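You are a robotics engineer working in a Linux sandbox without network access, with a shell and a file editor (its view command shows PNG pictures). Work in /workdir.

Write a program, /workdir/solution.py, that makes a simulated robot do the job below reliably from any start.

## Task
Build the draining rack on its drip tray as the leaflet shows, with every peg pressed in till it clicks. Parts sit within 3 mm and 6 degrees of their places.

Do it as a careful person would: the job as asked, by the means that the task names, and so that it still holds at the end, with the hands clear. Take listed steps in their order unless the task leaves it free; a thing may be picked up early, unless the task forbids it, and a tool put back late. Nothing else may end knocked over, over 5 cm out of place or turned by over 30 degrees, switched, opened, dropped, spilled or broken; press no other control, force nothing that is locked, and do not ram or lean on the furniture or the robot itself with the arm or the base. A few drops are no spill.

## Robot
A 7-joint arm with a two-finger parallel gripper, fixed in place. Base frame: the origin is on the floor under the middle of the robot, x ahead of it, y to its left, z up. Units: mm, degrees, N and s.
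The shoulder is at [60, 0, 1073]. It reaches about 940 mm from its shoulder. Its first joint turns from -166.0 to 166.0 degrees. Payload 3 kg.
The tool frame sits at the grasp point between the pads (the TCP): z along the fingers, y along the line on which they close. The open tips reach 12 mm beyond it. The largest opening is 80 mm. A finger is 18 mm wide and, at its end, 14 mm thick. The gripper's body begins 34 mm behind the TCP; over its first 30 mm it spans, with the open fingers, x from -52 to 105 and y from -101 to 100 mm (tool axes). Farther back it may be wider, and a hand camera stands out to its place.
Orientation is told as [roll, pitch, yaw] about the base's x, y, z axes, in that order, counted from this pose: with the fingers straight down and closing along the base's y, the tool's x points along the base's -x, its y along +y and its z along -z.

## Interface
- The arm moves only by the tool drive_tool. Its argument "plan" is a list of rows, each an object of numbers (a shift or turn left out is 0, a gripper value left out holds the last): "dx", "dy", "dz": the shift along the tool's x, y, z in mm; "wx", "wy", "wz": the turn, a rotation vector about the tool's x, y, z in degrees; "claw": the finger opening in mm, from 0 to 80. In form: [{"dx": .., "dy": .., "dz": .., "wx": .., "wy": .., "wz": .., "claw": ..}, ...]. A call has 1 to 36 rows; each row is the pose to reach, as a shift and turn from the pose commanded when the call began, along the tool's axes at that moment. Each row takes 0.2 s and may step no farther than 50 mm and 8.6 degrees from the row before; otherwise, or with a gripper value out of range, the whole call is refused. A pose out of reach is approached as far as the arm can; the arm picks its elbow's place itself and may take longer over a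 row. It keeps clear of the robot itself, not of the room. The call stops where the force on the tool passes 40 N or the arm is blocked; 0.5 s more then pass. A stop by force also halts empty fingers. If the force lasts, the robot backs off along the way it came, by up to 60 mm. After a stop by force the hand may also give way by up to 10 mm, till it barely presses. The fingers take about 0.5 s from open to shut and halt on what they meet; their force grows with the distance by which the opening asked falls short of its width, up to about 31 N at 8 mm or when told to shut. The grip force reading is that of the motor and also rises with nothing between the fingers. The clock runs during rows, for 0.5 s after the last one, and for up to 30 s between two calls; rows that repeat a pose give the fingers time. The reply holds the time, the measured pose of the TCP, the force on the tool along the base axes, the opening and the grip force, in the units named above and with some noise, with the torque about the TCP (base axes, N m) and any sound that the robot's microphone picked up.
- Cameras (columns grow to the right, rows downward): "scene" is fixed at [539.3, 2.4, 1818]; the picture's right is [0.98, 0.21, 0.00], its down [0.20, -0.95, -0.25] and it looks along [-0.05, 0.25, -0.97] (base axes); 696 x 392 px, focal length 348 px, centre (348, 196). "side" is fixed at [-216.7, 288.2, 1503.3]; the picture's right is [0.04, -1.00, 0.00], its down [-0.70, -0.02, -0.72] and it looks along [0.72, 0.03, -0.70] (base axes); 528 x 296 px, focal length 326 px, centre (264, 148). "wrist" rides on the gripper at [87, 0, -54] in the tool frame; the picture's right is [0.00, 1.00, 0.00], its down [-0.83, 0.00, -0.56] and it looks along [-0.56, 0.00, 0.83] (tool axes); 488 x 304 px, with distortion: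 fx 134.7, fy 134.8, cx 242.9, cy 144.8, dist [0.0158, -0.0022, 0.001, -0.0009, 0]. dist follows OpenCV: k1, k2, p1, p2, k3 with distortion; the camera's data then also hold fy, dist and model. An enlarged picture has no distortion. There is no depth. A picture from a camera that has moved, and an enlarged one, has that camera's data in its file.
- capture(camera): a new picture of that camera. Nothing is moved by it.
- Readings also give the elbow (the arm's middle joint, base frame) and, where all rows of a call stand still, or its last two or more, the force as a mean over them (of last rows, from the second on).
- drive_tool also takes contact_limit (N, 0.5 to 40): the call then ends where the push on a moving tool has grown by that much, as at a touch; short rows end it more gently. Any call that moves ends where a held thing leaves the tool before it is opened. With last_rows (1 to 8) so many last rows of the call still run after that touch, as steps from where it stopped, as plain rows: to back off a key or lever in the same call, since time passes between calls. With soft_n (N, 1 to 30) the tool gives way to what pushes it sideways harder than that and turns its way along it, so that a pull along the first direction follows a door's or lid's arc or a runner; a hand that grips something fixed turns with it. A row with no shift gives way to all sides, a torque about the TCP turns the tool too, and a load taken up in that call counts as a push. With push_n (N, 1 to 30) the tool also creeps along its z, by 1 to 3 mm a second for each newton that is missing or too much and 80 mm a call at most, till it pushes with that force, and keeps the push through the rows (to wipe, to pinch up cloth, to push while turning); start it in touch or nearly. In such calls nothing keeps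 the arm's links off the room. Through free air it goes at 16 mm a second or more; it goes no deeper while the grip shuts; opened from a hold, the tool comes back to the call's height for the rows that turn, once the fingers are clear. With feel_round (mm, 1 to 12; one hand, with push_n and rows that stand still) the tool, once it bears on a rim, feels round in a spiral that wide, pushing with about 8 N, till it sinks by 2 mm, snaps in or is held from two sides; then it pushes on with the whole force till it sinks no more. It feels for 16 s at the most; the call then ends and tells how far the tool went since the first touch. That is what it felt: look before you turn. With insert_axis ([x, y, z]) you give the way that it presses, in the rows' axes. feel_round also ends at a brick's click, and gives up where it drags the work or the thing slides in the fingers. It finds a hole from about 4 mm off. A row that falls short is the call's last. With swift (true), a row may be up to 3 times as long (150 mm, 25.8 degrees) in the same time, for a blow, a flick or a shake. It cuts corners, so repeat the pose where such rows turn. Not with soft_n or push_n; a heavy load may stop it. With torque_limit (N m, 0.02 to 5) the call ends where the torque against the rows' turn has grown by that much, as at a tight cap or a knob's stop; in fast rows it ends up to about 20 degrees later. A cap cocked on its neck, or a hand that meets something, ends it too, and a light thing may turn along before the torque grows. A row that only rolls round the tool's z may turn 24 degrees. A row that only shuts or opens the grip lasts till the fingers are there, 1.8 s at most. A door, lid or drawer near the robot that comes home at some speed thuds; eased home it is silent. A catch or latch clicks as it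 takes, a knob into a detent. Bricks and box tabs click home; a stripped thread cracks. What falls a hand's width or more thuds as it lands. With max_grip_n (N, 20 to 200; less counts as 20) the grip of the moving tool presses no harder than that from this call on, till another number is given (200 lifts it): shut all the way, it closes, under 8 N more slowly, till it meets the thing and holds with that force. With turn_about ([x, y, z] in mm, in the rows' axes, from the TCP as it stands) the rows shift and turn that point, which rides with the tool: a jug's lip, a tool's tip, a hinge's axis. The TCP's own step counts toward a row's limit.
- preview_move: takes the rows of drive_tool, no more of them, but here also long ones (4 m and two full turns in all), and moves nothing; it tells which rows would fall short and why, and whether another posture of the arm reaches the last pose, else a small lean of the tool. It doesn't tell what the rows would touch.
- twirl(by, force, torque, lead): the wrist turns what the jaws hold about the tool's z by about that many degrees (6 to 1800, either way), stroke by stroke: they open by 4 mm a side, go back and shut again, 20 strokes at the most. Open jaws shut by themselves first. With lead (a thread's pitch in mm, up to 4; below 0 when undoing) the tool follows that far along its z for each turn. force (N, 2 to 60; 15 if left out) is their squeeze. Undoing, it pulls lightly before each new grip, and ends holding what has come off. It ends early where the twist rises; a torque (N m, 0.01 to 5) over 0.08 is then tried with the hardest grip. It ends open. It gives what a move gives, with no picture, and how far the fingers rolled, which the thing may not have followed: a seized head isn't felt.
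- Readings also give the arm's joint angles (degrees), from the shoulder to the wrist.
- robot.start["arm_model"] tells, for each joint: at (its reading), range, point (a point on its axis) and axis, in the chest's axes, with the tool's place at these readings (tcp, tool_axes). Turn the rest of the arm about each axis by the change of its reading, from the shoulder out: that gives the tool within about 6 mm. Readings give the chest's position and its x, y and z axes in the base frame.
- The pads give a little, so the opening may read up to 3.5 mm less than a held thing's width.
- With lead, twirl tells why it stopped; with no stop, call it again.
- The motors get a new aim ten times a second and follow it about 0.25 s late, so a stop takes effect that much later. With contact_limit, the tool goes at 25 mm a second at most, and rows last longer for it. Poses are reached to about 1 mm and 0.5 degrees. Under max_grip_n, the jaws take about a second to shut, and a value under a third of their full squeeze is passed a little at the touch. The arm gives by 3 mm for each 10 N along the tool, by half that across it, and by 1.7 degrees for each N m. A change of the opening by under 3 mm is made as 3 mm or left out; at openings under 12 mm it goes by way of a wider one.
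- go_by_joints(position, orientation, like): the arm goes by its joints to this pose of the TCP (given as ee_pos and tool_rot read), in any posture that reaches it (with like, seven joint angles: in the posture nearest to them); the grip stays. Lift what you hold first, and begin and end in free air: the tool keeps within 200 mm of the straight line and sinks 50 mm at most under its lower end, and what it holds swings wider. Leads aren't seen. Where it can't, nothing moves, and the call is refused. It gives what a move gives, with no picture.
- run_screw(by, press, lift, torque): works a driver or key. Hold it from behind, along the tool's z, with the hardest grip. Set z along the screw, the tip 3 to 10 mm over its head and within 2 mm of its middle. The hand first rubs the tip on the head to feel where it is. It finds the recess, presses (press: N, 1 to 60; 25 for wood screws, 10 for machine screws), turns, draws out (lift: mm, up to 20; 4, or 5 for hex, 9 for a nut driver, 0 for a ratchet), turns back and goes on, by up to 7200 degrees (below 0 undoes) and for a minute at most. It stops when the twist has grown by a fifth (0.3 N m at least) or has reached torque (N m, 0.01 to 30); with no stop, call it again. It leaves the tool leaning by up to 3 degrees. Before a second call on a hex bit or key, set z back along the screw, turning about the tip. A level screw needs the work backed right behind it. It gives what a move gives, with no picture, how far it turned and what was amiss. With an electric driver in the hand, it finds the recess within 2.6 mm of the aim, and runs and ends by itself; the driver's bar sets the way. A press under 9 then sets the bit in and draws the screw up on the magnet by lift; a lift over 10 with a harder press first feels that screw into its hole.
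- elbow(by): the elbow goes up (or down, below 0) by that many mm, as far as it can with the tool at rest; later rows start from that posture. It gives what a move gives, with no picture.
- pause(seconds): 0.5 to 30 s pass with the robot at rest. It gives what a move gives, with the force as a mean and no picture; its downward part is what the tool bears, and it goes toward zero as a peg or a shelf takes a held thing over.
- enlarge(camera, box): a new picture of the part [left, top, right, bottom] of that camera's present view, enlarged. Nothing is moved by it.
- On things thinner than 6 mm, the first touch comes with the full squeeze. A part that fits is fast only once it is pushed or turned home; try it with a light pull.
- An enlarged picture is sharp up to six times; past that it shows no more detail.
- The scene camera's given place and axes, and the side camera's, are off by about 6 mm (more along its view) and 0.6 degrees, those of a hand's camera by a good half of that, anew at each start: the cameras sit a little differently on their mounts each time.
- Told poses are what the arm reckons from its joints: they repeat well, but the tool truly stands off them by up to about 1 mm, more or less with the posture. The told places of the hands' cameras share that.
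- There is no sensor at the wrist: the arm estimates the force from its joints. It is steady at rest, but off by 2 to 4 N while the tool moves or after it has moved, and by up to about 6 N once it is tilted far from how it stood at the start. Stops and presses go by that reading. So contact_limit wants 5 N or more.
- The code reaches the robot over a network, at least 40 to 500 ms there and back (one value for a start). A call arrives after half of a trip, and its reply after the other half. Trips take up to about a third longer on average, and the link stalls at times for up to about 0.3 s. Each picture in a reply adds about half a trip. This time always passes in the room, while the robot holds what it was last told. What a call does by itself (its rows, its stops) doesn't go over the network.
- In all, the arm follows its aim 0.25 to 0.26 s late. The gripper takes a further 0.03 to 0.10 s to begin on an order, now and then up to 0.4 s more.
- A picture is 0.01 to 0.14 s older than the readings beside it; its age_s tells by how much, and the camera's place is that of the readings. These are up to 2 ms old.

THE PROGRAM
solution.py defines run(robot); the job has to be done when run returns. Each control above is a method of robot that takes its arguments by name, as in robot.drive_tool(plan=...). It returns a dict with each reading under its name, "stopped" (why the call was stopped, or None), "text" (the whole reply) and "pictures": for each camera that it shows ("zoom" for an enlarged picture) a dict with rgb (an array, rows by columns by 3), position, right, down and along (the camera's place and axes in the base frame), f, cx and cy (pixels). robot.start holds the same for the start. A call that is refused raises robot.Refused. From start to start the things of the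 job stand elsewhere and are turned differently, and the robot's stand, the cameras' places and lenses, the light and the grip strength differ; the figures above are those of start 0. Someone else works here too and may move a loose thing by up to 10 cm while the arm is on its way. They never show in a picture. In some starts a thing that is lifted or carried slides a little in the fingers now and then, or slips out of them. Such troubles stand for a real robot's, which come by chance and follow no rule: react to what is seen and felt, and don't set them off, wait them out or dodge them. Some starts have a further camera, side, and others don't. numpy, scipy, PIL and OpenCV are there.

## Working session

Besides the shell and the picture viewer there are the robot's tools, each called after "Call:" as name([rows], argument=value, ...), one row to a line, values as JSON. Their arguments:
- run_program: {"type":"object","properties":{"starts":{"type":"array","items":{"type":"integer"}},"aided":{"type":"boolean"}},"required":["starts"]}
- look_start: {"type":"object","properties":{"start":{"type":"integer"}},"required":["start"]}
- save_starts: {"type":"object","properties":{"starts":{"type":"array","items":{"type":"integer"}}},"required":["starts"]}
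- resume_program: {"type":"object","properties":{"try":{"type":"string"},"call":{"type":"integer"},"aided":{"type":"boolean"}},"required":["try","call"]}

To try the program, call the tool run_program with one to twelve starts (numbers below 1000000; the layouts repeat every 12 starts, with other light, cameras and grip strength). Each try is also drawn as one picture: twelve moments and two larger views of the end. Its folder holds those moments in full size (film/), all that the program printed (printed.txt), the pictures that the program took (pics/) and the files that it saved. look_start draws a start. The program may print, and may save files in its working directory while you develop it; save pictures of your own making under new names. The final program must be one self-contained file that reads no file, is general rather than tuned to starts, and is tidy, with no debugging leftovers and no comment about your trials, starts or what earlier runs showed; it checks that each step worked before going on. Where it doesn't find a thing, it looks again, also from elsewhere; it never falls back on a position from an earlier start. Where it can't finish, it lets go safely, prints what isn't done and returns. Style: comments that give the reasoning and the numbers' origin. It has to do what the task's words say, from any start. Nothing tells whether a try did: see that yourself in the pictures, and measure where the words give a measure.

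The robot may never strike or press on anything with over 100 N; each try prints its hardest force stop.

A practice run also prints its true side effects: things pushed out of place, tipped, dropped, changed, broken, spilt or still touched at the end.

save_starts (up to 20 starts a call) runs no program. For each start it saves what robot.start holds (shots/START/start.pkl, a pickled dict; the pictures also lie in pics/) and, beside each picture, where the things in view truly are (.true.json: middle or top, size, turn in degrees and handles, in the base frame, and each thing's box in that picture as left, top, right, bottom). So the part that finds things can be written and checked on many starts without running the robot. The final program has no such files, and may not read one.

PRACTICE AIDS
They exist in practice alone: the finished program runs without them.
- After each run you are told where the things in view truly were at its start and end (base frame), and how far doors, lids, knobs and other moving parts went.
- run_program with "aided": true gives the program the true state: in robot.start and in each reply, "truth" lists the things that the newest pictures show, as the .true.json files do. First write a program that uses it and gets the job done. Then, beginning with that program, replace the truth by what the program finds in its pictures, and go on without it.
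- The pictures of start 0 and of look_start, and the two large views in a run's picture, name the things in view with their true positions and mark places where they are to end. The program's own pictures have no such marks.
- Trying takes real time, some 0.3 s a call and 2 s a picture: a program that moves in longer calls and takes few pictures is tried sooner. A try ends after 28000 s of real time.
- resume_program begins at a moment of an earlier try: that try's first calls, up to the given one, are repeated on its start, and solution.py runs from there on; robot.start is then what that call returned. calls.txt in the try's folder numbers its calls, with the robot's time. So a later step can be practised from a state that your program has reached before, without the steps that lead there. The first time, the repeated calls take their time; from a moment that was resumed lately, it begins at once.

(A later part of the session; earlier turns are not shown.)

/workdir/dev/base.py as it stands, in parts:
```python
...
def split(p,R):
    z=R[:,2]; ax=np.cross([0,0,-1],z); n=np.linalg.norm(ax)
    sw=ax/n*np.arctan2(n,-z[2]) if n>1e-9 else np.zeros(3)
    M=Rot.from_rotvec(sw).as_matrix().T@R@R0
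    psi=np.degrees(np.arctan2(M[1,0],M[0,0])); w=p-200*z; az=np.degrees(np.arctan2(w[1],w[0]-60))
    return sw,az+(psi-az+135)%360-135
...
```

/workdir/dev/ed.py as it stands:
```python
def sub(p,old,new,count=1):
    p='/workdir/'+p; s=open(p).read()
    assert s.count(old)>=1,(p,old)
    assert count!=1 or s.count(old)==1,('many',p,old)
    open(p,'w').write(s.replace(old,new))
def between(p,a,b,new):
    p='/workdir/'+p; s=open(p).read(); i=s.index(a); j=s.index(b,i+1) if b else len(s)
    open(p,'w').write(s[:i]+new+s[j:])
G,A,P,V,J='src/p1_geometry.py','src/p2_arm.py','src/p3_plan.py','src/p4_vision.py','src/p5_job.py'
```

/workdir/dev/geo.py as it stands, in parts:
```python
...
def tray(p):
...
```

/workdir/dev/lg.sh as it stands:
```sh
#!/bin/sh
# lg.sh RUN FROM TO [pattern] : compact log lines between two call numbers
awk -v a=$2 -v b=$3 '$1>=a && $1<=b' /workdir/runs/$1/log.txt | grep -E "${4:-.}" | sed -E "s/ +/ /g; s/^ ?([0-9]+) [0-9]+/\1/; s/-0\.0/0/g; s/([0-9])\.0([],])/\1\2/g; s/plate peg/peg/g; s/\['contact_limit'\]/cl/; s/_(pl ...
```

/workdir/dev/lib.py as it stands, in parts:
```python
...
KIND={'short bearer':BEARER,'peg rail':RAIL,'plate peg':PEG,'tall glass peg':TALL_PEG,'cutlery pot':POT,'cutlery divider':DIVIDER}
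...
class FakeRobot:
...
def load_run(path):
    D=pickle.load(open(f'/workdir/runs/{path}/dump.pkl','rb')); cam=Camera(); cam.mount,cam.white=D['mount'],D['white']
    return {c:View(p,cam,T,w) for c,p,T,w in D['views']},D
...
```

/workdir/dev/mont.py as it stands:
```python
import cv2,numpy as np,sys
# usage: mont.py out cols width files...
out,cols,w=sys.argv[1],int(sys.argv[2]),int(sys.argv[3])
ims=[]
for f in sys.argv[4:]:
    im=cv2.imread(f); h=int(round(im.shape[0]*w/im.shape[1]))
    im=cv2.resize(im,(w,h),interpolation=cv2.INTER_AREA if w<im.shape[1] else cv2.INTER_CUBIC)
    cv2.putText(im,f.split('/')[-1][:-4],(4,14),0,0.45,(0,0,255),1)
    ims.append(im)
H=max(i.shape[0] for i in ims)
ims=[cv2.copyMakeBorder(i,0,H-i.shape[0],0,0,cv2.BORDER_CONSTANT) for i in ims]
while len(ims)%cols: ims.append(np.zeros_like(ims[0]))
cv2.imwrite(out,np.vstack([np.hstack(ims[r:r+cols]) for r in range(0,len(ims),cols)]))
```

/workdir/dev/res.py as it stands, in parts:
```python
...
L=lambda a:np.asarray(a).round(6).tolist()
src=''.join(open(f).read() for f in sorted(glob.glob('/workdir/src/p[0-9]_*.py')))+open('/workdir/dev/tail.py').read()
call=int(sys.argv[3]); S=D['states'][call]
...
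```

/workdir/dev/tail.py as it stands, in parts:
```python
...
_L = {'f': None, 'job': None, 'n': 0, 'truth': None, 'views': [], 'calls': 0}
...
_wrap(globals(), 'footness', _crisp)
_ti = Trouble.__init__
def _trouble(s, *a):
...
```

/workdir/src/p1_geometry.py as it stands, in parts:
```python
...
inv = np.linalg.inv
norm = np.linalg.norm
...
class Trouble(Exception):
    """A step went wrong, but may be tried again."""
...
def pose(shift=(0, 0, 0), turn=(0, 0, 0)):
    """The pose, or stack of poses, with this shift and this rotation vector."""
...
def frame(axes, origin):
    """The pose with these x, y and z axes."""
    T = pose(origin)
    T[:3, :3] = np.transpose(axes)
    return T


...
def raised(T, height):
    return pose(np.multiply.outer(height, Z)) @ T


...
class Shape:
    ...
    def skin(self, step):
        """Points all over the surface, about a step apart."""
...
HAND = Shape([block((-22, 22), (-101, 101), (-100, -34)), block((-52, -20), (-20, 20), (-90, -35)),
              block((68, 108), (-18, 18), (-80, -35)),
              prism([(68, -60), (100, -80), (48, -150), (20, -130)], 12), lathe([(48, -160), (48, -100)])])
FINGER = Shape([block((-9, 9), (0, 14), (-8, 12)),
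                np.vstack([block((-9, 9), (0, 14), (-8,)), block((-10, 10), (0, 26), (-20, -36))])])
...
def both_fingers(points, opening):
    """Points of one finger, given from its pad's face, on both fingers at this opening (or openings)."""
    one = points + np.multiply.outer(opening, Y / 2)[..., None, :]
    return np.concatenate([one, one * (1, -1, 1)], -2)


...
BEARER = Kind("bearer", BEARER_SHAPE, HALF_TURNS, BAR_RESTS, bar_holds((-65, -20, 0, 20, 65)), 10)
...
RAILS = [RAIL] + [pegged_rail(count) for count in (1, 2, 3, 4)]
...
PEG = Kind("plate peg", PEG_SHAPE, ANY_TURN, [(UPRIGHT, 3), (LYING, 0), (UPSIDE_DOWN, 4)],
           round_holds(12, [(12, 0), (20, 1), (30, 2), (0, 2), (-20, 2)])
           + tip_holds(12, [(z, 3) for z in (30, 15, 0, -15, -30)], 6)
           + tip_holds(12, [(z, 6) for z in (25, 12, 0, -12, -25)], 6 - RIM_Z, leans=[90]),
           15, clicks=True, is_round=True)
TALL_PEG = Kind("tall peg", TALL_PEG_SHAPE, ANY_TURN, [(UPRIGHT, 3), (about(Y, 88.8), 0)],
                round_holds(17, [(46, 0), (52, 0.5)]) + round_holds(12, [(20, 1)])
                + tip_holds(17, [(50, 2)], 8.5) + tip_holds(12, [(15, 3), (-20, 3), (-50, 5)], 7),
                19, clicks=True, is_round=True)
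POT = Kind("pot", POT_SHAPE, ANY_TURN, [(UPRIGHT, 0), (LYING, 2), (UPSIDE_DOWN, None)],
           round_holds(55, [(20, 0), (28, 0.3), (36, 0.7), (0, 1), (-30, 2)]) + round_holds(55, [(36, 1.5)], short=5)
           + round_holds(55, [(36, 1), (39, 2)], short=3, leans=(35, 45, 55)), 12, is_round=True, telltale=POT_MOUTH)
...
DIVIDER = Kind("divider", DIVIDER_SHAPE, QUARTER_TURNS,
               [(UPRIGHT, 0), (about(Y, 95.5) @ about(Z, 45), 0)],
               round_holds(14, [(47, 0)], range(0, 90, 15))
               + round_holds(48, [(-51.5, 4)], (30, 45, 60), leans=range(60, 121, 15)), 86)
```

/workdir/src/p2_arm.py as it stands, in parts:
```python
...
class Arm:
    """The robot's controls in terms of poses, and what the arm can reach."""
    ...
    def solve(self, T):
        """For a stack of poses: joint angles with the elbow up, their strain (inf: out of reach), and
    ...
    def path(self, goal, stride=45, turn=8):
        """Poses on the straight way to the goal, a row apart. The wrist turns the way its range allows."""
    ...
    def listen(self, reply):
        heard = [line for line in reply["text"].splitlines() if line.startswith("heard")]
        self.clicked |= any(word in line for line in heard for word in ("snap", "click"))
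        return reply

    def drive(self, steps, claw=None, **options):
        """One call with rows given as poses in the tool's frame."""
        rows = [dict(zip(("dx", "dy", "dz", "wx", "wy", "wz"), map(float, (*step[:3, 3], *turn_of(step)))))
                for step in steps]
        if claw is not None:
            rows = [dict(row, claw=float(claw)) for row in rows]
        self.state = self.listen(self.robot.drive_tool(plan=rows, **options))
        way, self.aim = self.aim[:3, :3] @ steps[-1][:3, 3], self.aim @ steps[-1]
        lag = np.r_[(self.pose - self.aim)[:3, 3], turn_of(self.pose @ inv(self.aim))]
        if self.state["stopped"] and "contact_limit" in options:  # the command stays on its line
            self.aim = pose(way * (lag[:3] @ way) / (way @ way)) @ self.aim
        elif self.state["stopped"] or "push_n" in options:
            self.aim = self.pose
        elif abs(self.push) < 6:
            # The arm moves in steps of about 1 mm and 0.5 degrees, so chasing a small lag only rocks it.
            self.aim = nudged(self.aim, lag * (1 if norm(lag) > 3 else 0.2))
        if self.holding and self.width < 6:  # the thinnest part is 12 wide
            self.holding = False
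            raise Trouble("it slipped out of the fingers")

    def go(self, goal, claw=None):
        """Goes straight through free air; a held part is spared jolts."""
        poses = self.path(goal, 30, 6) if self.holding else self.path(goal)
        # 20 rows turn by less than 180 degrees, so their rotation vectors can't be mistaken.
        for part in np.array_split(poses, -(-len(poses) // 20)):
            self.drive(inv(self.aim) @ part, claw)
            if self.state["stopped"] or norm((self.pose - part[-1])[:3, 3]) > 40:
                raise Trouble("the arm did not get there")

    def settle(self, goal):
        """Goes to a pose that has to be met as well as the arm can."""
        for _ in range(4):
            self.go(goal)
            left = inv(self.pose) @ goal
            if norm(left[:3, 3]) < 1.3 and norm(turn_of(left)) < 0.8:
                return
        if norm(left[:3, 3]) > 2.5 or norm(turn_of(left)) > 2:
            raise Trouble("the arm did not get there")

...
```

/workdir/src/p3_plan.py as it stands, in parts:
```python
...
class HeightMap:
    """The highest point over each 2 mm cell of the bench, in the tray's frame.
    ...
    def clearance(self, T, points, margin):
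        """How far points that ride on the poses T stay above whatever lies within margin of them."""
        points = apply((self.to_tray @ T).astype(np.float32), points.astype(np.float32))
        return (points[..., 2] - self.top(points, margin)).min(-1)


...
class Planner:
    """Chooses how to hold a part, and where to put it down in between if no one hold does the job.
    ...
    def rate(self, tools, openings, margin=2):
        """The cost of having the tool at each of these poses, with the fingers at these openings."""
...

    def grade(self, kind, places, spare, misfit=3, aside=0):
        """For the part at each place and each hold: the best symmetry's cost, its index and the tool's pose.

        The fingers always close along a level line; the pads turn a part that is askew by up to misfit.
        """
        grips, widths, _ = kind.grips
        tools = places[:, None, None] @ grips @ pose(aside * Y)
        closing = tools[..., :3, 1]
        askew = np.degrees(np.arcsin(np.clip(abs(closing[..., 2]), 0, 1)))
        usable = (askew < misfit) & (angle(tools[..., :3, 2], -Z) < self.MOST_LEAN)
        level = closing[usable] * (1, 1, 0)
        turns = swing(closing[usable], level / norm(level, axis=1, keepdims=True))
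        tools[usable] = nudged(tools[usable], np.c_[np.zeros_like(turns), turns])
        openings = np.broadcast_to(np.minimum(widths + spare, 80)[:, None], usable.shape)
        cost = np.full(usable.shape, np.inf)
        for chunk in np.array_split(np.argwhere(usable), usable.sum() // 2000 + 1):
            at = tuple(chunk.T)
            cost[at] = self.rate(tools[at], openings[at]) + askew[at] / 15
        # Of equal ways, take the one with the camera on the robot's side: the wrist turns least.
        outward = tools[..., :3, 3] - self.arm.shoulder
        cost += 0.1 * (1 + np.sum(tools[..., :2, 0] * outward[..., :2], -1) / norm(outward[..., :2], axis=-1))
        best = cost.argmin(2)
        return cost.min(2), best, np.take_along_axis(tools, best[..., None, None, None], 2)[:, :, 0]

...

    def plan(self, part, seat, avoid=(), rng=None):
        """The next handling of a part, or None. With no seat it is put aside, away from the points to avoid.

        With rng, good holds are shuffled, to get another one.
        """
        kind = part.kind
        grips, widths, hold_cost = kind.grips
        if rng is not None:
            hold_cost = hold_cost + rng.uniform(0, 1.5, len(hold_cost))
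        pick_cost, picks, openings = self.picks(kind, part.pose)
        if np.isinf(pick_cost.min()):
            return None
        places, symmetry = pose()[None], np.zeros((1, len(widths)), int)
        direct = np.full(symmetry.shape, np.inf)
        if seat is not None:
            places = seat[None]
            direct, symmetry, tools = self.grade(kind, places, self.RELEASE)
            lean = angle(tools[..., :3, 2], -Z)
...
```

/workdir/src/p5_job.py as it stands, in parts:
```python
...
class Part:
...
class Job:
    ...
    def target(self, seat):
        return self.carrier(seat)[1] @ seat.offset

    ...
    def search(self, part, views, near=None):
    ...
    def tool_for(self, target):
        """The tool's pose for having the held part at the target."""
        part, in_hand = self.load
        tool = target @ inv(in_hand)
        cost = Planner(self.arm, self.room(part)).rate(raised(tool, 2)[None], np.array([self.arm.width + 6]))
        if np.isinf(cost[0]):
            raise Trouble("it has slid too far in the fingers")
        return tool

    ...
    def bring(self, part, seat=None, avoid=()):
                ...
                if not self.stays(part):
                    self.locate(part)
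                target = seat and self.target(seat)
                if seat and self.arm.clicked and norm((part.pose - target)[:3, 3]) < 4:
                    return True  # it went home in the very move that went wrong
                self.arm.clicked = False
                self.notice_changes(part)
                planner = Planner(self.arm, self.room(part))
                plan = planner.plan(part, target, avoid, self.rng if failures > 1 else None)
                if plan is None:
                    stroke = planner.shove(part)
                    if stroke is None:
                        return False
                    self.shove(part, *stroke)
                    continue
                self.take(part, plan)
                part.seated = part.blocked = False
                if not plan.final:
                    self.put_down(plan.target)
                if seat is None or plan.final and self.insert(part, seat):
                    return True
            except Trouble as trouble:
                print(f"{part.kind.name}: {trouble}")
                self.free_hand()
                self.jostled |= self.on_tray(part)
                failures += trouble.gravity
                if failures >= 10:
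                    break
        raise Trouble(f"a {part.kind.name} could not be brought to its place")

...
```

```bash
cd /workdir; tail -32 runs/029_start4805/log.txt | cut -c1-200; cd dev; cat > t_slid.py <<'E'
from lib import *
V,D=load_run('029_start6007'); arm=Arm(FakeRobot(0)); arm.bench=tray=D['tray']
KINDS=[BEARER,*RAILS,PEG,TALL_PEG,POT,DIVIDER]
KN={k.name:k for k in KIND.values()}
st=D['states'][max(k for k in D['states'] if k<600)]
parts=[Part(KINDS[k],np.array(T)) for k,T,*_ in st['parts']]
r=[r for r in D['rec'] if r['what']=='hold' and 590<=r['calls'][0]<=592][0]
v=V[r['calls'][0]]; in_hand=inv(v.tool)@r['guess']
room=HeightMap(tray,parts); target=tray@pose((-20.2,41.8,63))
tgt=pose(target[:3,3])@frame(r['guess'][:3,:3].T,(0,0,0))
for d in ((0,0,0),(0,1.7,0),(1,1,0),(-1,-1,0)):
    tool=raised(pose(d)@tgt@inv(in_hand),2)[None]
    print(d,'fingers',room.clearance(tool,both_fingers(FINGER.skin(7),np.array([16.4])),2),'hand',room.clearance(tool,HAND.skin(12),6),arm.solve(tool)[:2],arm.solve(raised(tool@pose(-30*Z),100))[1],room.clearance(pose(),arm.solve(tool)[2],60))
E
python3 t_slid.py
```

```text
844  1265   SQUARE [ 16.   1.  21. 136.  -0.  44.   6.] [ 16.   1.  21. 136.  -0.  44.   6.] None
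845  1267   TRAY [-0.  0.  0.] ['0.94'] v092_tray
847  1269   SQUARE [ 19.  11.  22. 130.  -7.  40.  11.] [ 40.  10.   2. 130.  -1.  40.   7.] None
850  1273   see bearer True [91.7  0.6 13. ] up[0.0, -0.0, 1.0] s0.88 d0.85 n979 c0.63 ERR[-0.2  0.8 -0.5] tilt 0/0 v093_bearer
854  1278   see bearer True [-92.6   0.1  13. ] up[0.0, 0.0, 1.0] s0.89 d0.88 n965 c0.65 ERR[-0.3  1.3 -0.5] tilt 0/0 v094_bearer
858  1284   see rail True [389.2 -49.3   6. ] up[0.0, -0.0, 1.0] s0.91 d0.93 n1342 c0.71 ERR[-0.2  1.5 -0.5] tilt 0/0 v095_rail
859  1284 PLAN rail lean 0>0 grip [-21.  -0.  54.] open 36 FINAL [-0.  42.5 25. ] up[0.0, 0.0, 1.0]
871  1304   hold d [-0.1 -0.3  0.3] [-0.3 -0.1 -0. ] s0.78 d0.76 fits32 n 332 w 11.1 ERR[ 0.2  0.8 -0.3] tilt 0/0 EXP[ 0.1  0.5 -0. ] tilt 0/0 v096_hold
873  1307        ['contact_limit'] z 830.3 F [-2.8, 0.7, 0.2] w 11.1 ['TOUCH']
880  1319   see rail True [-0.6 42.1 25. ] up[-0.0, 0.01, 1.0] s0.90 d0.88 n1703 c0.72 ERR[ 0.3  0.5 -0.5] tilt 0/0 v097_rail
880  1319 BRING rail seat 3
882  1322   SQUARE [ 53.   6.  23. 122.  -3.  52.  -3.] [ 75.   6.  -0. 122.  -0.  52.  -5.] None
885  1326   see rail True [-331.   -47.9    6.1] up[-0.0, -0.0, 1.0] s0.89 d0.89 n1298 c0.78 ERR[-0.3  1.7 -0.4] tilt 0/0 v098_rail
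886  1326 PLAN rail lean 0>0 grip [21. -0. 54.] open 36 FINAL [ -0.  -42.5  25. ] up[0.0, 0.0, 1.0]
898  1346   hold d [ 0.7 -0.5  0.3] [-0.2  0.3  0. ] s0.85 d0.82 fits32 n 298 w 10.8 ERR[ 0.1  1.  -0.6] tilt 0/0 EXP[-0.7  1.1 -0.3] tilt 0/0 v099_hold
900  1349        ['contact_limit'] z 830.4 F [0.4, 1.6, 0.7] w 10.8 ['TOUCH']
907  1361   see rail True [ -0.7 -42.6  25. ] up[0.0, 0.01, 1.0] s0.88 d0.85 n1691 c0.70 ERR[ 0.   1.  -0.5] tilt 0/0 v100_rail
907  1361 BRING tall peg seat 14
911  1366   see tall peg True [-225.8   12.5   58. ] up[-0.0, 0.0, 1.0] s0.94 d0.92 n334 c0.68 ERR[-0.4  0.6 -0.5] tilt 0/0 v101_tallpeg
912  1366 PLAN tall peg lean 0>0 grip [-0. -0. 46.] open 41 FINAL [150. -55.  65.] up[0.0, 0.0, 1.0]
924  1380 DROP tall peg 0.0
924  1385 TROUBLE ('it slipped out of the fingers',) [-110.1   -8.7  228.4] up[-0.0, 0.0, -1.0] [60.9, 3.1, -3.6, 129.2, 0.3, 47.6, 0.7] ['0.92']
928  1391   TRAY [-0.  0.  0.] ['0.93'] v102_tray
932  1396   see tall peg False [-98.3 -29.5  58. ] up[0.0, 0.0, 1.0] s0.47 d0.52 n255 c0.35 ERR[ -4.4 -44.5  35.5] tilt 0/68 v103_tallpeg
936  1401 cands tall peg [('0.49', [-128, 6, 24]), ('0.48', [-128, 7, 22]), ('0.48', [-128, 5, 26]), ('0.47', [-129, 7, 21])]
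936  1401 cands tall peg [('0.48', [-128, 9, 19]), ('0.48', [-129, 9, 18]), ('0.48', [-128, 5, 26]), ('0.42', [-130, 12, 11])]
940  1410   see tall peg True [-128.1    6.1   21.9] up[-0.92, -0.11, 0.38] s0.94 d0.88 n426 c0.80 ERR[-0.1  1.7 -0.5] tilt 68/68 v104_tallpeg
941  1410 PLAN tall peg lean 8>75 grip [ -0.   -7.6 -20. ] open 36 FINAL [150. -55.  65.] up[0.0, 0.0, 1.0]
952  1432        [] z 900.9 F [-2.4, 1.5, 0.0] w 10.5 ['out of reach, approached as far as the arm can: row 14 (row 14: joint 6 at its end (1 is at the shoulder); sho']
957  1450   hold d [-1.1 -0.8 -0.3] [-0.  -0.2 -0.1] s0.95 d0.93 fits1 n 198 w 10.5 ERR[-0.1  1.5 -0.8] tilt 89/90 EXP[-0.   0.2 -1.4] tilt 89/90 v105_hold
959  1452        ['contact_limit'] z 759.6 F [-2.0, -1.3, 0.2] w 10.5 ['TOUCH']
963  1462 END real 902 s, cpu 131 s
(0, 0, 0) fingers [43.12] hand [11.33] (array([[  34.78,   65.24,    0.74,   54.39,   32.09,  111.38, -147.41]]), array([0.])) [1.69] [114.79]
(0, 1.7, 0) fingers [43.1] hand [11.33] (array([[  34.87,   65.58,    0.74,   53.78,   32.21,  111.56, -147.18]]), array([0.02])) [1.84] [111.93]
(1, 1, 0) fingers [43.1] hand [11.33] (array([[  34.78,   65.73,    0.74,   53.5 ,   32.16,  111.72, -147.18]]), array([0.05])) [1.93] [111.93]
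(-1, -1, 0) fingers [43.13] hand [11.33] (array([[  34.78,   64.75,    0.73,   55.26,   32.01,  111.05, -147.63]]), array([0.])) [1.49] [114.79]
```

```bash
cd /workdir; dev/lg.sh 029_start4805 600 845 "BRING|DROP|TROUBLE|OBST|SHOVE|PLAN|END|MISS|see tall|40 N|leant" 170 | head -40; echo; grep -n "did not click" -B22 runs/029_start4810/log.txt | cut -c1-170 | sed -E 's/ +/ /g' | tail -24; grep "40 N" runs/029_start4805/log.txt | cut -c1-150
```

```text
603 PLAN divider lean 5>6 grip [ -0. 0. -51.5] open 72 VIA [ 420. -110. 12.4] up[-0.7,0.7,-0.1]
624 PLAN divider lean 56>40 grip [-0. 0. 47.] open 38 VIA [ 420. -110. 47.] up[0,0,1]
631 cl z 759.6 F [-1.2,2.9,-0.3] w 38.1 ['stopped in row 3: the force on the tool passed its limit at 40 N (the readings are from after the stop); the c']
637 DROP divider 0.0
637 TROUBLE ('it slipped out of the fingers',) [ 421.5 -144.4 116.1] up[0.45,0.63,-0.63] [-13.2,19.6,3.9,130.6,95.9,38.5,-14.9] ['0.78']
651 PLAN none
651 PLAN divider lean 20>75 grip [ 0. 0. 47.] open 38 VIA [405. -95. 47.] up[0,0,1]
651 PLAN divider lean 20>75 grip [ 0. 0. 47.] open 38 VIA [405. -95. 47.] up[0,0,1]
651 PLAN divider lean 20>75 grip [ 0. 0. 47.] open 38 VIA [405. -95. 47.] up[0,0,1]
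651 PLAN divider lean 20>75 grip [ 0. 0. 47.] open 38 VIA [405. -95. 47.] up[0,0,1]
651 PLAN divider lean 20>75 grip [ 0. 0. 47.] open 38 VIA [405. -95. 47.] up[0,0,1]
651 PLAN divider lean 20>75 grip [ 0. 0. 47.] open 38 VIA [405. -95. 47.] up[0,0,1]
651 PLAN none
651 PLAN none
651 OBSTACLES [('tall peg','[330. 95. 58.] up[0.'),('tall peg','[280. 95. 58.] up[0.')]
651 BRING tall peg aside
655 see tall peg True [329.6 95.3 57.8] up[0,0,1] s0.89 d0.87 n332 c0.70 ERR[-0.4 0.6 -0.7] tilt 0/0 v071
656 PLAN tall peg lean 0>0 grip [ 0. -0. 46.] open 41 VIA [-225. 10. 58.] up[0,0,1]
672 BRING tall peg aside
677 see tall peg True [279.9 95.4 57.8] up[0,0,1] s0.90 d0.90 n327 c0.71 ERR[-0.4 0.9 -0.7] tilt 0/0 v073
678 PLAN tall peg lean 0>0 grip [ 0. -0. 46.] open 41 VIA [-330. -50. 58.] up[0,0,1]
690 DROP tall peg 0.0
690 TROUBLE ('it slipped out of the fingers',) [-10.1 26.8 240.9] up[0,0,-1] [26.2,6,20.5,123.8,-2.5,50.6,1.6] ['0.89']
699 see tall peg False [-14.6 30.7 65. ] up[0,0,1] s0.39 d0.40 n261 c0.22 ERR[18.3 30.4 57.5] tilt 0/89 v075
707 see tall peg True [-7. -3.7 7.5] up[-0.97,0.26,0.02] s0.94 d0.86 n267 c0.71 ERR[-0.8 0.8 0. ] tilt 89/89 v076
708 PLAN none
708 BRING divider seat 13
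717 PLAN divider lean 20>75 grip [ 0. 0. 47.] open 38 VIA [405. -95. 47.] up[0,0,1]
739 PLAN divider lean 0>0 grip [-0. -0. 47.] open 38 FINAL [172.9 45.3 58. ] up[0,0,1]
760 BRING tall peg seat 14
764 see tall peg True [-6.9 -3.6 7.5] up[-0.97,0.26,0.02] s0.95 d0.87 n308 c0.70 ERR[-0.6 0.9 0. ] tilt 89/89 v083
765 PLAN none
765 PLAN tall peg lean 29>60 grip [ 5. -5. 50.] open 41 FINAL [150. -55. 65.] up[0,0,1]
765 PLAN tall peg lean 29>60 grip [ 5. -5. 50.] open 41 FINAL [150. -55. 65.] up[0,0,1]
765 PLAN tall peg lean 14>75 grip [ 4.3 -4.3 50. ] open 41 FINAL [150. -55. 65.] up[0,0,1]
765 PLAN none
765 PLAN none
765 PLAN tall peg lean 14>75 grip [ 4.3 -4.3 50. ] open 41 FINAL [150. -55. 65.] up[0,0,1]
765 PLAN tall peg lean 14>75 grip [ 4.3 -4.3 50. ] open 41 FINAL [150. -55. 65.] up[0,0,1]
765 PLAN tall peg lean 14>75 grip [ 4.3 -4.3 50. ] open 41 FINAL [150. -55. 65.] up[0,0,1]

86-288 330 [] z 826.1 F [0.6, -0.9, 6.9] w 11.0 []
87-290 333 BRING plate peg seat 7
88-295 338 see plate peg True [330.1 -70.6 33. ] up[-0.0, 0.0, 1.0] s0.82 d0.79 n262 c0.64 ERR[-0.8 -0.6 -0.7] tilt 0/0 v035_platepeg
89-296 338 PLAN plate peg lean 0>0 grip [-0. -0. 12.] open 36 FINAL [63.9 43.3 63. ] up[0.0, 0.0, 1.0]
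90-308 352 hold d [-0.1 -0.3 0.4] [ 0.1 -0.1 -0. ] s0.78 d0.66 fits1 n 72 w 11.0 ERR[-0.9 -0.8 -1.2] tilt 0/0 EXP[-1. -0.5 -0.7] tilt 0/0 v036_hold
91-313 356 [] z 839.2 F [-0.7, -0.8, 9.7] w 11.0 []
92-314 356 [] z 839.1 F [-1.5, -1.0, 13.5] w 11.0 []
93-315 357 [] z 838.8 F [-1.5, -1.2, 18.3] w 11.0 []
94-316 358 hold d [ 0. -0.3 2.6] [ 0. 0.1 -0. ] s0.75 d0.74 fits1 n 93 w 11.0 ERR[-0.8 0. -3.8] tilt 0/2 EXP[-0.7 0.3 -1.2] tilt 0/2 v037_hold
95-316 358 MISS foot-hole [-2.3 -0. 14.3] tilt 1.1 seat d [ 0.1 -0.3 0. ] ERR[-5.2 -0.2 0.6] tilt 1/2 v038_miss
96-321 362 [] z 837.8 F [-2.3, -0.4, 6.2] w 11.0 []
97-322 362 [] z 837.3 F [-3.4, -1.0, 9.3] w 11.0 []
98-323 363 [] z 832.4 F [-2.5, -1.4, 8.1] w 11.0 []
99-324 364 [] z 832.2 F [-2.1, -1.0, 10.7] w 11.0 []
100-325 365 [] z 832.0 F [-2.7, -1.3, 14.7] w 11.0 []
101-326 366 [] z 831.8 F [-3.2, -1.6, 19.7] w 11.0 []
102-327 366 [] z 831.5 F [-2.7, -2.5, 23.3] w 11.0 []
103-328 367 [] z 827.7 F [-1.0, -3.2, 20.7] w 11.0 []
104-329 368 [] z 827.4 F [-1.6, -4.3, 25.3] w 11.0 []
105-330 369 [] z 826.1 F [-1.7, -4.6, 27.4] w 11.0 []
106-331 369 hold d [-0.1 0.4 -0.5] [ 0. 0.1 -0. ] s0.74 d0.65 fits1 n 175 w 11.0 ERR[-2.7 -0.9 -4.6] tilt 0/8 EXP[-2.7 -1.3 -5.1] tilt 0/8 v039_hold
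107-332 369 [] z 826.3 F [2.1, -1.7, 13.7] w 11.0 []
108:334 373 TROUBLE ('it did not click',) [67.5 48. 99.2] up[0.02, 0.0, -1.0] [29.7, 26.4, -0.9, 117.3, 1.6, 37.1, 27.8] ['0.62']
631   920        ['contact_limit'] z 759.6 F [-1.2, 2.9, -0.3] w 38.1 ['stopped in row 3: the force on the tool passed its limit at 40 N (the readings
```

```bash
cd /workdir; dev/lg.sh 029_start4810 0 340 "calib|BRING peg|see rail|see peg|hold|TRAY" 150 | cut -c1-140 | tail -28; python3 dev/mont.py dev/a.png 3 488 runs/029_start4810/v03[689]_*.jpg
```

```text
17 calib [497.9 300.8 751.2] -45.05 s0.96 [-0.2 2.5 4.3] [-0.1 -0.2 0.3] [219. 217. 208.]
44 see rail True [-269.8 -15. 6. ] up[0,0,1] s0.89 d0.93 n1324 c0.86 ERR[-0.3 0.2 -0.7] tilt 0/0 v003
48 see rail True [-324.9 -14.9 6. ] up[0,0,1] s0.90 d0.93 n1351 c0.85 ERR[-0.1 0.2 -0.8] tilt 0/0 v004
72 hold d [ 0.3 -1.2 -0.1] [-0.1 -0.3 0. ] s0.94 d0.93 fits1 n 472 w 19.7 ERR[-0.4 -0.4 -1. ] tilt 1/0 EXP[-1. 0.7 -1.2] tilt 0/0 v008
96 hold d [ 0.5 -0.2 0.1] [-0. -0.1 -0. ] s0.96 d0.95 fits1 n 468 w 19.7 ERR[-0.5 -0.5 -0.7] tilt 0/1 EXP[-0.4 -0. -0.7] tilt 0/1 v011
109 see rail True [-269.9 -15. 6. ] up[0,0,1] s0.89 d0.94 n1327 c0.85 ERR[-0.4 0.2 -0.7] tilt 0/0 v013
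121 hold d [ 1.1 -1.4 0.2] [-0.1 -0. -0.1] s0.98 d0.96 fits1 n 449 w 19.8 ERR[-1.7 -0.5 -0.8] tilt 0/0 EXP[ 0. -0.2 -0.6] tilt 0/0 v014
134 see rail True [ 1.1 43.2 25. ] up[0,0,1] s0.98 d0.97 n1884 c0.79 ERR[-0.7 0.6 -0.8] tilt 0/0 v015
138 see rail True [-324.8 -14.9 6. ] up[0,0,1] s0.90 d0.93 n1351 c0.84 ERR[-0.1 0.1 -0.8] tilt 0/0 v016
150 hold d [ 1.4 -1.1 0. ] [-0.1 -0.3 -0.1] s0.97 d0.93 fits1 n 451 w 19.8 ERR[-1.6 0.1 -0.9] tilt 0/0 EXP[ 0.2 -0.1 -0.9] tilt 0/0 v017
159 see rail True [ 0.5 -41.3 25. ] up[0,0,1] s0.96 d0.97 n1905 c0.79 ERR[ 0. 0.3 -0.8] tilt 0/0 v018
176 hold d [-0. 0.4 0.1] [-0.1 -0. 0. ] s0.87 d0.71 fits1 n 59 w 11.0 ERR[-0.5 -0.3 -0.8] tilt 0/0 EXP[-0.2 -0.6 -0.7] tilt 0/0 v020
208 hold d [ 0. -0.9 0.6] [-0.1 0. -0. ] s0.88 d0.84 fits1 n 99 w 11.0 ERR[ 0.5 -1.4 -1.8] tilt 0/0 EXP[ 1. -0.7 -1.2] tilt 0/0 v022
216 hold d [-0. -0. -0.1] [ 0.1 -0. 0. ] s0.83 d0.80 fits1 n 96 w 11.0 ERR[ 0.7 -1.2 -1.3] tilt 0/1 EXP[ 0.7 -1.1 -1.4] tilt 0/1 v023
223 hold d [0. 0.3 1.9] [-0.1 0.1 0. ] s0.76 d0.72 fits1 n 80 w 11.0 ERR[-0.3 -0.6 -1.7] tilt 0/0 EXP[-0.4 -0.9 0.3] tilt 0/0 v025
231 hold d [ 0.1 -0.1 -0.1] [0.1 0.1 0. ] s0.90 d0.89 fits1 n 100 w 11.0 ERR[-1.2 -0.1 -1. ] tilt 0/0 EXP[-1.1 -0.1 -1. ] tilt 0/0 v027
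238 hold d [-0.1 0.3 -0.2] [ 0. -0. 0.] s0.91 d0.91 fits1 n 118 w 11.0 ERR[-2.1 0.6 -0.5] tilt 0/1 EXP[-2.3 0.5 -0.7] tilt 0/1 v029
257 TRAY [-0. 0. 0.] ['0.94'] v031
261 see rail True [ 0.9 43.2 25. ] up[0,0.01,1] s0.92 d0.83 n1697 c0.76 ERR[-0.8 0.7 -0.8] tilt 0/0 v032
277 hold d [ 0. -1. 0.4] [-0.2 0. 0. ] s0.84 d0.77 fits1 n 110 w 11.0 ERR[-0.9 -0.3 -1.5] tilt 0/0 EXP[-0.4 0.6 -1. ] tilt 0/0 v034
308 hold d [-0.1 -0.3 0.4] [ 0.1 -0.1 -0. ] s0.78 d0.66 fits1 n 72 w 11.0 ERR[-0.9 -0.8 -1.2] tilt 0/0 EXP[-1. -0.5 -0.7] tilt 0/0 v036
316 hold d [ 0. -0.3 2.6] [ 0. 0.1 -0. ] s0.75 d0.74 fits1 n 93 w 11.0 ERR[-0.8 0. -3.8] tilt 0/2 EXP[-0.7 0.3 -1.2] tilt 0/2 v037
331 hold d [-0.1 0.4 -0.5] [ 0. 0.1 -0. ] s0.74 d0.65 fits1 n 175 w 11.0 ERR[-2.7 -0.9 -4.6] tilt 0/8 EXP[-2.7 -1.3 -5.1] tilt 0/8 v039
339 TRAY [-0. 0. 0.] ['0.96'] v040
```

View /workdir/dev/a.png

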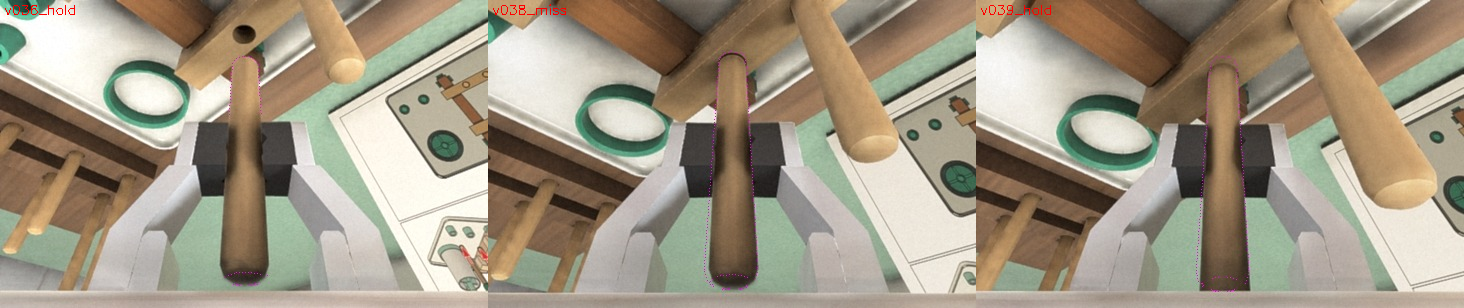

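```bash
cd /workdir; cat > dev/misses.py <<'E'
import glob,re,sys
tot=0
for f in sorted(glob.glob('/workdir/runs/*/log.txt')):
    run=f.split('/')[3]
    if run<sys.argv[1]: continue
    L=open(f).read().split('\n'); n=sum('snap' in l or 'click' in l and 'heard' in l for l in L); tot+=n
    for i,l in enumerate(L):
        if 'MISS' in l:
            F=[re.search(r"z (\S+) F (\[.*?\])",x) for x in L[i-4:i] if ' F [' in x]
            nxt=[x for x in L[i+1:i+25] if 'snap' in x or 'MISS' in x or 'TROUBLE' in x][:1]
            print(run,l.split()[0],re.sub(' +',' ',l[l.index('foot-hole')+9:l.index('seat d')]),re.sub(' +',' ',l[l.index('ERR'):l.rindex(' v')]) if 'ERR' in l else '',F[-1].groups() if F else '', '->', 'snap' if nxt and 'snap' in nxt[0] else 'MISS' if nxt and 'MISS' in nxt[0] else nxt and nxt[0][18:50])
print('clicks',tot)
E
python3 dev/misses.py 016
```

```text
016_start2401 199  [ 0.1 -2.1 14.5] tilt 0.4  ERR[ 0.7 -1.5 0.8] tilt 0/0 ('839.5', '[-0.7, -0.9, 1.6]') -> MISS
016_start2401 203  [ 0.2 0.6 14.5] tilt 0.4  ERR[ 1.1 -0.3 -0.1] tilt 0/0 ('840.4', '[-2.1, -2.9, 2.5]') -> snap
016_start2405 243  [-0.2 0.4 14.5] tilt 0.2  ERR[-0.1 -0.9 0.3] tilt 0/0 ('838.9', '[0.1, 0.5, 1.0]') -> MISS
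016_start2405 247  [-0.2 0.5 14.4] tilt 0.2  ERR[-0.1 -0.8 -0.7] tilt 0/0 ('839.1', '[-1.4, 0.9, 0.6]') -> MISS
016_start2405 251  [-0.3 0.1 14.5] tilt 0.4  ERR[-0.3 -1.2 0.3] tilt 0/0 ('838.9', '[-0.7, -0.1, 0.6]') -> MISS
016_start2405 255  [-0.3 0.3 14.5] tilt 0.2  ERR[ 0.1 -1.2 -0.7] tilt 0/1 ('839.1', '[-0.9, 0.7, 0.3]') -> MISS
016_start2405 259  [ 0.1 0.4 14.5] tilt 0.3  ERR[-0.2 -1.4 -0.7] tilt 0/1 ('839.2', '[-2.7, -0.4, 1.5]') -> MISS
016_start2405 263  [-0.4 2.9 14.5] tilt 0.2  ERR[ 0.2 -0.5 -1.7] tilt 0/1 ('840.5', '[-1.4, 0.7, 1.9]') -> snap
016_start2406 244  [-0.1 -2.5 14.5] tilt 0.1  ERR[ 0.3 4.3 -0.9] tilt 0/5 ('841.2', '[-1.9, 1.1, 2.3]') -> snap
016_start2408 199  [-0.1 -0.4 14.5] tilt 0.6  ERR[-1.7 0.9 1.4] tilt 1/1 ('840.0', '[0.2, -1.2, 0.8]') -> MISS
016_start2408 203  [-0.1 -0.4 14.4] tilt 0.2  ERR[-1.7 0.1 1.4] tilt 0/0 ('839.9', '[-0.4, -0.1, -0.2]') -> MISS
016_start2408 207  [-0.8 -0.4 14.5] tilt 0.4  ERR[-2.2 0.7 1.5] tilt 0/1 ('839.3', '[0.8, 0.1, -0.6]') -> MISS
016_start2408 211  [ 0.6 0.1 14.4] tilt 0.6  ERR[-1.7 0.3 0.4] tilt 1/1 ('840.4', '[-0.5, -0.7, -0.3]') -> snap
016_start2408 241  [-0.1 0.2 14.5] tilt 0.2  ERR[-0.2 -0.4 0.5] tilt 0/0 ('840.4', '[0.9, 1.4, 2.4]') -> MISS
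016_start2408 245  [-0.7 -2. 14.5] tilt 0.1  ERR[-0.8 -1.5 1.5] tilt 0/0 ('840.3', '[-1.1, 0.2, -0.5]') -> MISS
016_start2408 249  [ 0.9 2. 14.5] tilt 0.1  ERR[-0.2 -0.3 -0.5] tilt 0/0 ('841.5', '[-0.3, 0.4, -0.2]') -> MISS
016_start2408 253  [-1.2 -3.7 14.5] tilt 0.4  ERR[-1.6 -2.2 2.5] tilt 0/0 ('839.2', '[-1.3, -1.3, 0.5]') -> MISS
016_start2408 257  [ 3.3 4.2 14.5] tilt 0.6  ERR[-0.1 1.4 -0.5] tilt 1/0 ('841.6', '[-0.4, -0.8, 0.5]') -> snap
016_start2409 213  [ 0.2 0. 14.5] tilt 0.4  ERR[ 0.2 -1. 0.3] tilt 0/0 ('840.6', '[0.9, -0.4, -0.1]') -> MISS
016_start2409 217  [-0.7 0.2 14.5] tilt 0.3  ERR[ 0.2 -0.4 1.3] tilt 0/1 ('840.2', '[-0.2, -1.4, 0.5]') -> MISS
016_start2409 221  [-3. 0.3 14.5] tilt 0.5  ERR[-2.4 -0.4 1.3] tilt 0/1 ('839.5', '[-0.4, -0.7, -0.9]') -> MISS
016_start2409 225  [-2.1 0.2 14.3] tilt 0.8  ERR[-5.4 -0.1 -0.9] tilt 1/2 ('841.9', '[-0.4, -0.7, 0.9]') -> MISS
016_start2409 229  [ 2.2 0.4 14.5] tilt 0.4  ERR[-3.3 -0.6 -0.7] tilt 0/3 ('842.0', '[-0.6, -0.6, 1.1]') -> MISS
016_start2409 233  [-0.7 0. 14.5] tilt 0.6  ERR[-1. -0.9 1.3] tilt 1/3 ('840.2', '[-0.8, 0.1, 1.3]') -> MISS
016_start2409 237  [-0.2 0.1 14.4] tilt 1.3  ERR[-1.4 -0.6 0.2] tilt 1/3 ('840.4', '[-0.3, -1.1, 0.4]') -> MISS
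016_start2409 241  [ 2.1 2.3 14.6] tilt 0.2  ERR[-0.5 -0.3 -0.7] tilt 0/4 ('842.1', '[-0.9, -1.1, 0.8]') -> ('its hole was not found',) [-18
016_start2409 431  [-1.7 -0.1 14.5] tilt 0.2  ERR[-1.5 -0.9 1.3] tilt 0/0 ('839.6', '[0.1, 0.0, 0.0]') -> MISS
016_start2409 435  [-0.5 -0.5 14.5] tilt 0.7  ERR[-1.8 -0.9 -0.7] tilt 1/1 ('841.1', '[-1.2, -1.9, 0.2]') -> MISS
016_start2409 439  [-0.7 -0.1 14.5] tilt 0.3  ERR[-2.1 -0.9 -0.7] tilt 0/1 ('840.9', '[-0.5, -0.5, 0.1]') -> MISS
016_start2409 443  [-0.3 1. 14.5] tilt 0.2  ERR[-1.6 -0.8 -0.7] tilt 0/1 ('841.1', '[-0.6, 0.5, 2.0]') -> MISS
016_start2409 447  [ 0.6 0.2 14.5] tilt 0.4  ERR[-1.6 -0.7 -0.7] tilt 0/2 ('841.2', '[-0.3, -1.0, 2.8]') -> MISS
016_start2409 451  [ 2.1 1.1 14.5] tilt 0.3  ERR[-0.3 -0.9 -0.7] tilt 0/1 ('841.1', '[0.0, -0.2, 1.6]') -> MISS
016_start2409 455  [ 2.7 -0.2 14.5] tilt 0.4  ERR[ 0. -0.2 -0.7] tilt 0/1 ('841.3', '[-0.1, 0.2, 0.5]') -> MISS
016_start2409 459  [ 0.9 0.5 14.5] tilt 0.2  ERR[-0.1 -0.2 0.3] tilt 0/2 ('840.3', '[-1.2, -1.7, 1.3]') -> ('its hole was not found',) [ 61
023_start3600 499  [ 1.5 1.8 14.5] tilt 0.6  ERR[-0.1 0.2 -0.8] tilt 1/0 ('840.5', '[-3.6, -1.0, 16.4]') -> snap
023_start3604 667  [ 1.1 1.4 14.5] tilt 0.6  ERR[ 1.7 1.2 -1.9] tilt 1/1 ('859.6', '[2.9, 2.1, 21.5]') -> MISS
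023_start3604 675  [ 3. -0.2 14.5] tilt 0.4  ERR[ 1.5 0.5 -1.9] tilt 0/1 ('859.0', '[3.0, 2.4, 22.2]') -> MISS
023_start3604 682  [-0.2 -0.6 14.5] tilt 0.6  ERR[ 1.2 0.4 -1.9] tilt 1/0 ('858.9', '[1.6, 1.7, 18.4]') -> MISS
023_start3604 690  [ 0.4 0.3 14.5] tilt 0.3  ERR[ 0.8 0.1 -1.9] tilt 0/0 ('857.8', '[2.5, 1.8, 22.9]') -> MISS
023_start3604 698  [ 1.5 -0.8 14.5] tilt 0.6  ERR[ 0.5 -0.4 -1.9] tilt 1/1 ('856.9', '[2.0, 2.0, 23.4]') -> MISS
023_start3604 705  [-2.2 -1. 14.5] tilt 0.1  ERR[ 0.2 -0. -1.9] tilt 0/1 ('856.5', '[1.9, 2.1, 19.0]') -> MISS
023_start3604 713  [-0. 0.9 14.5] tilt 0.5  ERR[ 0.3 -0. -1.9] tilt 1/1 ('856.1', '[2.7, 1.4, 22.4]') -> MISS
023_start3604 720  [-2.6 1.1 14.5] tilt 0.4  ERR[ 0.4 -0.4 -1.9] tilt 0/2 ('856.0', '[1.5, 1.1, 18.7]') -> ('its hole was not found',) [ 59
023_start3607 249  [ 0.8 -0.5 14.5] tilt 0.9  ERR[ 1.4 -1.1 -0.2] tilt 1/1 ('826.2', '[-2.7, 0.4, 18.4]') -> MISS
023_start3607 256  [ 0.3 0.7 14.5] tilt 0.8  ERR[ 0.6 -0.7 -0.2] tilt 1/1 ('826.3', '[-3.2, 0.1, 16.3]') -> MISS
023_start3607 264  [ 0.7 0.8 14.5] tilt 0.6  ERR[ 1.4 -0.8 -0.2] tilt 1/0 ('826.1', '[-4.4, 1.5, 19.0]') -> MISS
023_start3607 271  [ 1.2 0.1 14.5] tilt 0.2  ERR[ 1.1 -0.1 -0.2] tilt 0/0 ('826.5', '[-1.8, 1.1, 15.1]') -> snap
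023_start3607 788  [-0.1 -1.8 14.5] tilt 0.3  ERR[ 0.9 -0. -2.2] tilt 0/1 ('839.3', '[-2.5, -1.5, 19.0]') -> snap
024_start3611 181  [ 2.4 0.9 14.5] tilt 0.2  ERR[ 1. -0.1 -0.7] tilt 0/0 ('841.5', '[-2.1, 0.2, 18.2]') -> snap
024_start3611 284  [ 2. 1.1 14.5] tilt 0.4  ERR[ 0.5 0.2 -0.7] tilt 0/1 ('859.9', '[-1.6, -0.8, 18.6]') -> snap
024_start4801 772  [-0.6 1.4 14.5] tilt 0.7  ERR[-0.2 -1.1 -0.9] tilt 1/3 ('859.0', '[0.1, 0.8, 18.2]') -> snap
024_start4805 336  [ 2.4 2.1 14.5] tilt 0.4  ERR[ 0.5 -0.2 -0.7] tilt 0/0 ('840.8', '[-1.7, -1.5, 16.2]') -> snap
024_start4805 574  [-0.9 2.1 14.5] tilt 0.2  ERR[-0. 0.2 -0.6] tilt 0/1 ('840.8', '[-5.8, -2.8, 18.3]') -> MISS
024_start4805 582  [-1. -3.1 14.5] tilt 0.1  ERR[-0.7 -3. 1.4] tilt 0/1 ('839.0', '[-5.2, -2.0, 17.3]') -> ('it did not click',) [ 64.7  42
029_start4805 260  [ 0.8 -1.4 14.5] tilt 0.3  ERR[ 1. -1.4 1. ] tilt 0/0 ('839.3', '[-3.0, -2.6, 15.4]') -> MISS
029_start4805 268  [ 0. 2.8 14.5] tilt 0.8  ERR[ 0.9 -0.1 -1. ] tilt 1/1 ('841.3', '[-4.2, -3.6, 17.8]') -> snap
029_start4805 450  [ 0.4 -2. 14.5] tilt 0.3  ERR[ 0.6 -2.7 1. ] tilt 0/0 ('839.2', '[-2.8, -3.4, 15.1]') -> snap
029_start4810 216  [-0.2 -1.5 14.6] tilt 0.8  ERR[-0.3 -1. 0.8] tilt 1/1 ('839.1', '[-3.8, -4.3, 17.8]') -> MISS
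029_start4810 223  [ 0.5 2.6 14.5] tilt 0.4  ERR[-1. -0.2 -1.3] tilt 0/0 ('840.6', '[-2.4, -1.9, 15.3]') -> MISS
029_start4810 231  [-0.2 0.7 14.4] tilt 1.0  ERR[-2.3 0.5 -0.4] tilt 1/0 ('839.9', '[-2.8, -0.8, 16.2]') -> MISS
029_start4810 238  [ 1.9 1. 14.5] tilt 0.1  ERR[-1.6 0.5 -1.3] tilt 0/1 ('840.6', '[-3.2, -2.8, 15.5]') -> snap
029_start4810 316  [-2.3 -0. 14.3] tilt 1.1  ERR[-5.2 -0.2 0.6] tilt 1/2 ('838.8', '[-1.5, -1.2, 18.3]') -> ('it did not click',) [67.5 48. 
clicks 220
```

```bash
cd /workdir/dev; cat res.py go_on.py; python3 - <<'E'
from ed import *
between(A, '''    def go(self, goal, claw=None):''', '''    def settle(''', '''    def go(self, goal, claw=None):
        """Goes straight through free air; a held part is spared jolts."""
        for _ in range(8):
            poses = self.path(goal, 30, 6) if self.holding else self.path(goal)
            leg = poses[:20]  # these turn by less than 180 degrees, so their rotation vectors can't be mistaken
            self.drive(inv(self.aim) @ leg, claw)
            if self.state["stopped"] or norm((self.pose - leg[-1])[:3, 3]) > 40:
                break
            if len(leg) == len(poses):
                return
        raise Trouble("the arm did not get there")

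''')
sub(P, '''    def grade(self''', '''    def allows(self, tool, opening):
        """Whether the hand fits in at this pose at all; plans keep it a few mm farther off things."""
        return self.room.clearance(tool, np.vstack([HAND.skin(6), both_fingers(FINGER.skin(3), opening)]), 0) > 0

    def grade(self''')
between(J, '''        cost = Planner(self.arm, self.room(part)).rate(raised(tool, 2)''', '''            raise Trouble("it has slid''', '''        if not Planner(self.arm, self.room(part)).allows(raised(tool, 2), self.arm.width + 6):
''')
sub(P, '''avoid=(), rng=None):''', '''avoid=(), failures=0):''')
sub(P, '''        With rng, good holds are shuffled, to get another one.''', '''        From the second failure on the holds are shuffled, ever more, to get another one.''')
sub(P, '''        if rng is not None:
            hold_cost = hold_cost + rng.uniform(0, 1.5, len(hold_cost))
''', '''        hold_cost = hold_cost + np.random.default_rng(failures).uniform(0, 2 * max(0, failures - 1), len(hold_cost))
''')
sub(J, '''avoid, self.rng if failures > 1 else None)''', '''avoid, failures)''')
sub(J, '''            except Trouble as trouble:
                print(f"{part''', '''            except Trouble as trouble:
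                print(f"{part''')
sub(A, '''        self.state = self.listen(self.robot.drive_tool(plan=rows, **options))
''', '''        try:
            self.state = self.listen(self.robot.drive_tool(plan=rows, **options))
        except self.robot.Refused as refusal:
            raise Trouble(f"a move was refused: {refusal}") from refusal
''')
sub('dev/tail.py', '''_ti = Trouble.__init__''', '''_bd = Job.bear_down
def _bear(s, tool, short, force):
    arm, steps, slide = s.arm, [], s.arm.slide
    def note(): steps.append((arm.pose, arm.aim, arm.state['wrist_force'], arm.clicked))
    def noted(*a, **k): r = slide(*a, **k); note(); return r
    note(); arm.slide = noted
    try: return _bd(s, tool, short, force)
    finally:
        del arm.slide
        if s.load: _L['rec'].append(dict(what='press', calls=[_L['calls']], kind=s.load[0].kind.name, in_hand=s.load[1], tool=tool, short=short, steps=steps))
Job.bear_down = _bear
_ti = Trouble.__init__''')
E
```

```text
# res.py RUN EXPFILE CALL [DROP] (CALL = number of a BRING line in the log): solution.py that restores the job's state from RUN's dump and runs experiment(job) (for resume_program)
import sys,pickle,glob,re,numpy as np
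D=pickle.load(open(f'/workdir/runs/{sys.argv[1]}/dump.pkl','rb'))
n=int(sys.argv[1].split('start')[1])%12
st=pickle.load(open(f'/workdir/shots/{n}/start.pkl','rb'))
L=lambda a:np.asarray(a).round(6).tolist()
src=''.join(open(f).read() for f in sorted(glob.glob('/workdir/src/p[0-9]_*.py')))+open('/workdir/dev/tail.py').read()
call=int(sys.argv[3]); S=D['states'][call]
src+=f"""
_DROP={sys.argv[4] if len(sys.argv)>4 else {}}
_STATE={S!r}
{open(sys.argv[2]).read()}
def _resumed(robot):
    robot.start={{**robot.start,**robot._r.pause(seconds=0.5),'pictures':robot._r.capture(camera='wrist')['pictures']}}
    job=Job(robot); job.tray=np.array(_STATE['tray']); job.camera.mount=np.array({L(D['mount'])}); job.camera.white=np.array({L(D['white'])})
    job.parts=[Part(_KINDS[k],np.array(T),a,b) for k,T,a,b in _STATE['parts']]
    for s,i in zip(job.seats,_STATE['seats']): s.part=None if i is None else job.parts[i] if i>=0 else Part(PEG,None,True)
    job.arm.bench=job.tray; experiment(job)
_run=_resumed
"""
open('/workdir/solution.py','w').write(src); compile(src,'s','exec')
def experiment(job):
    job.fill_seats(); job.inspect(); print(job.report())
```

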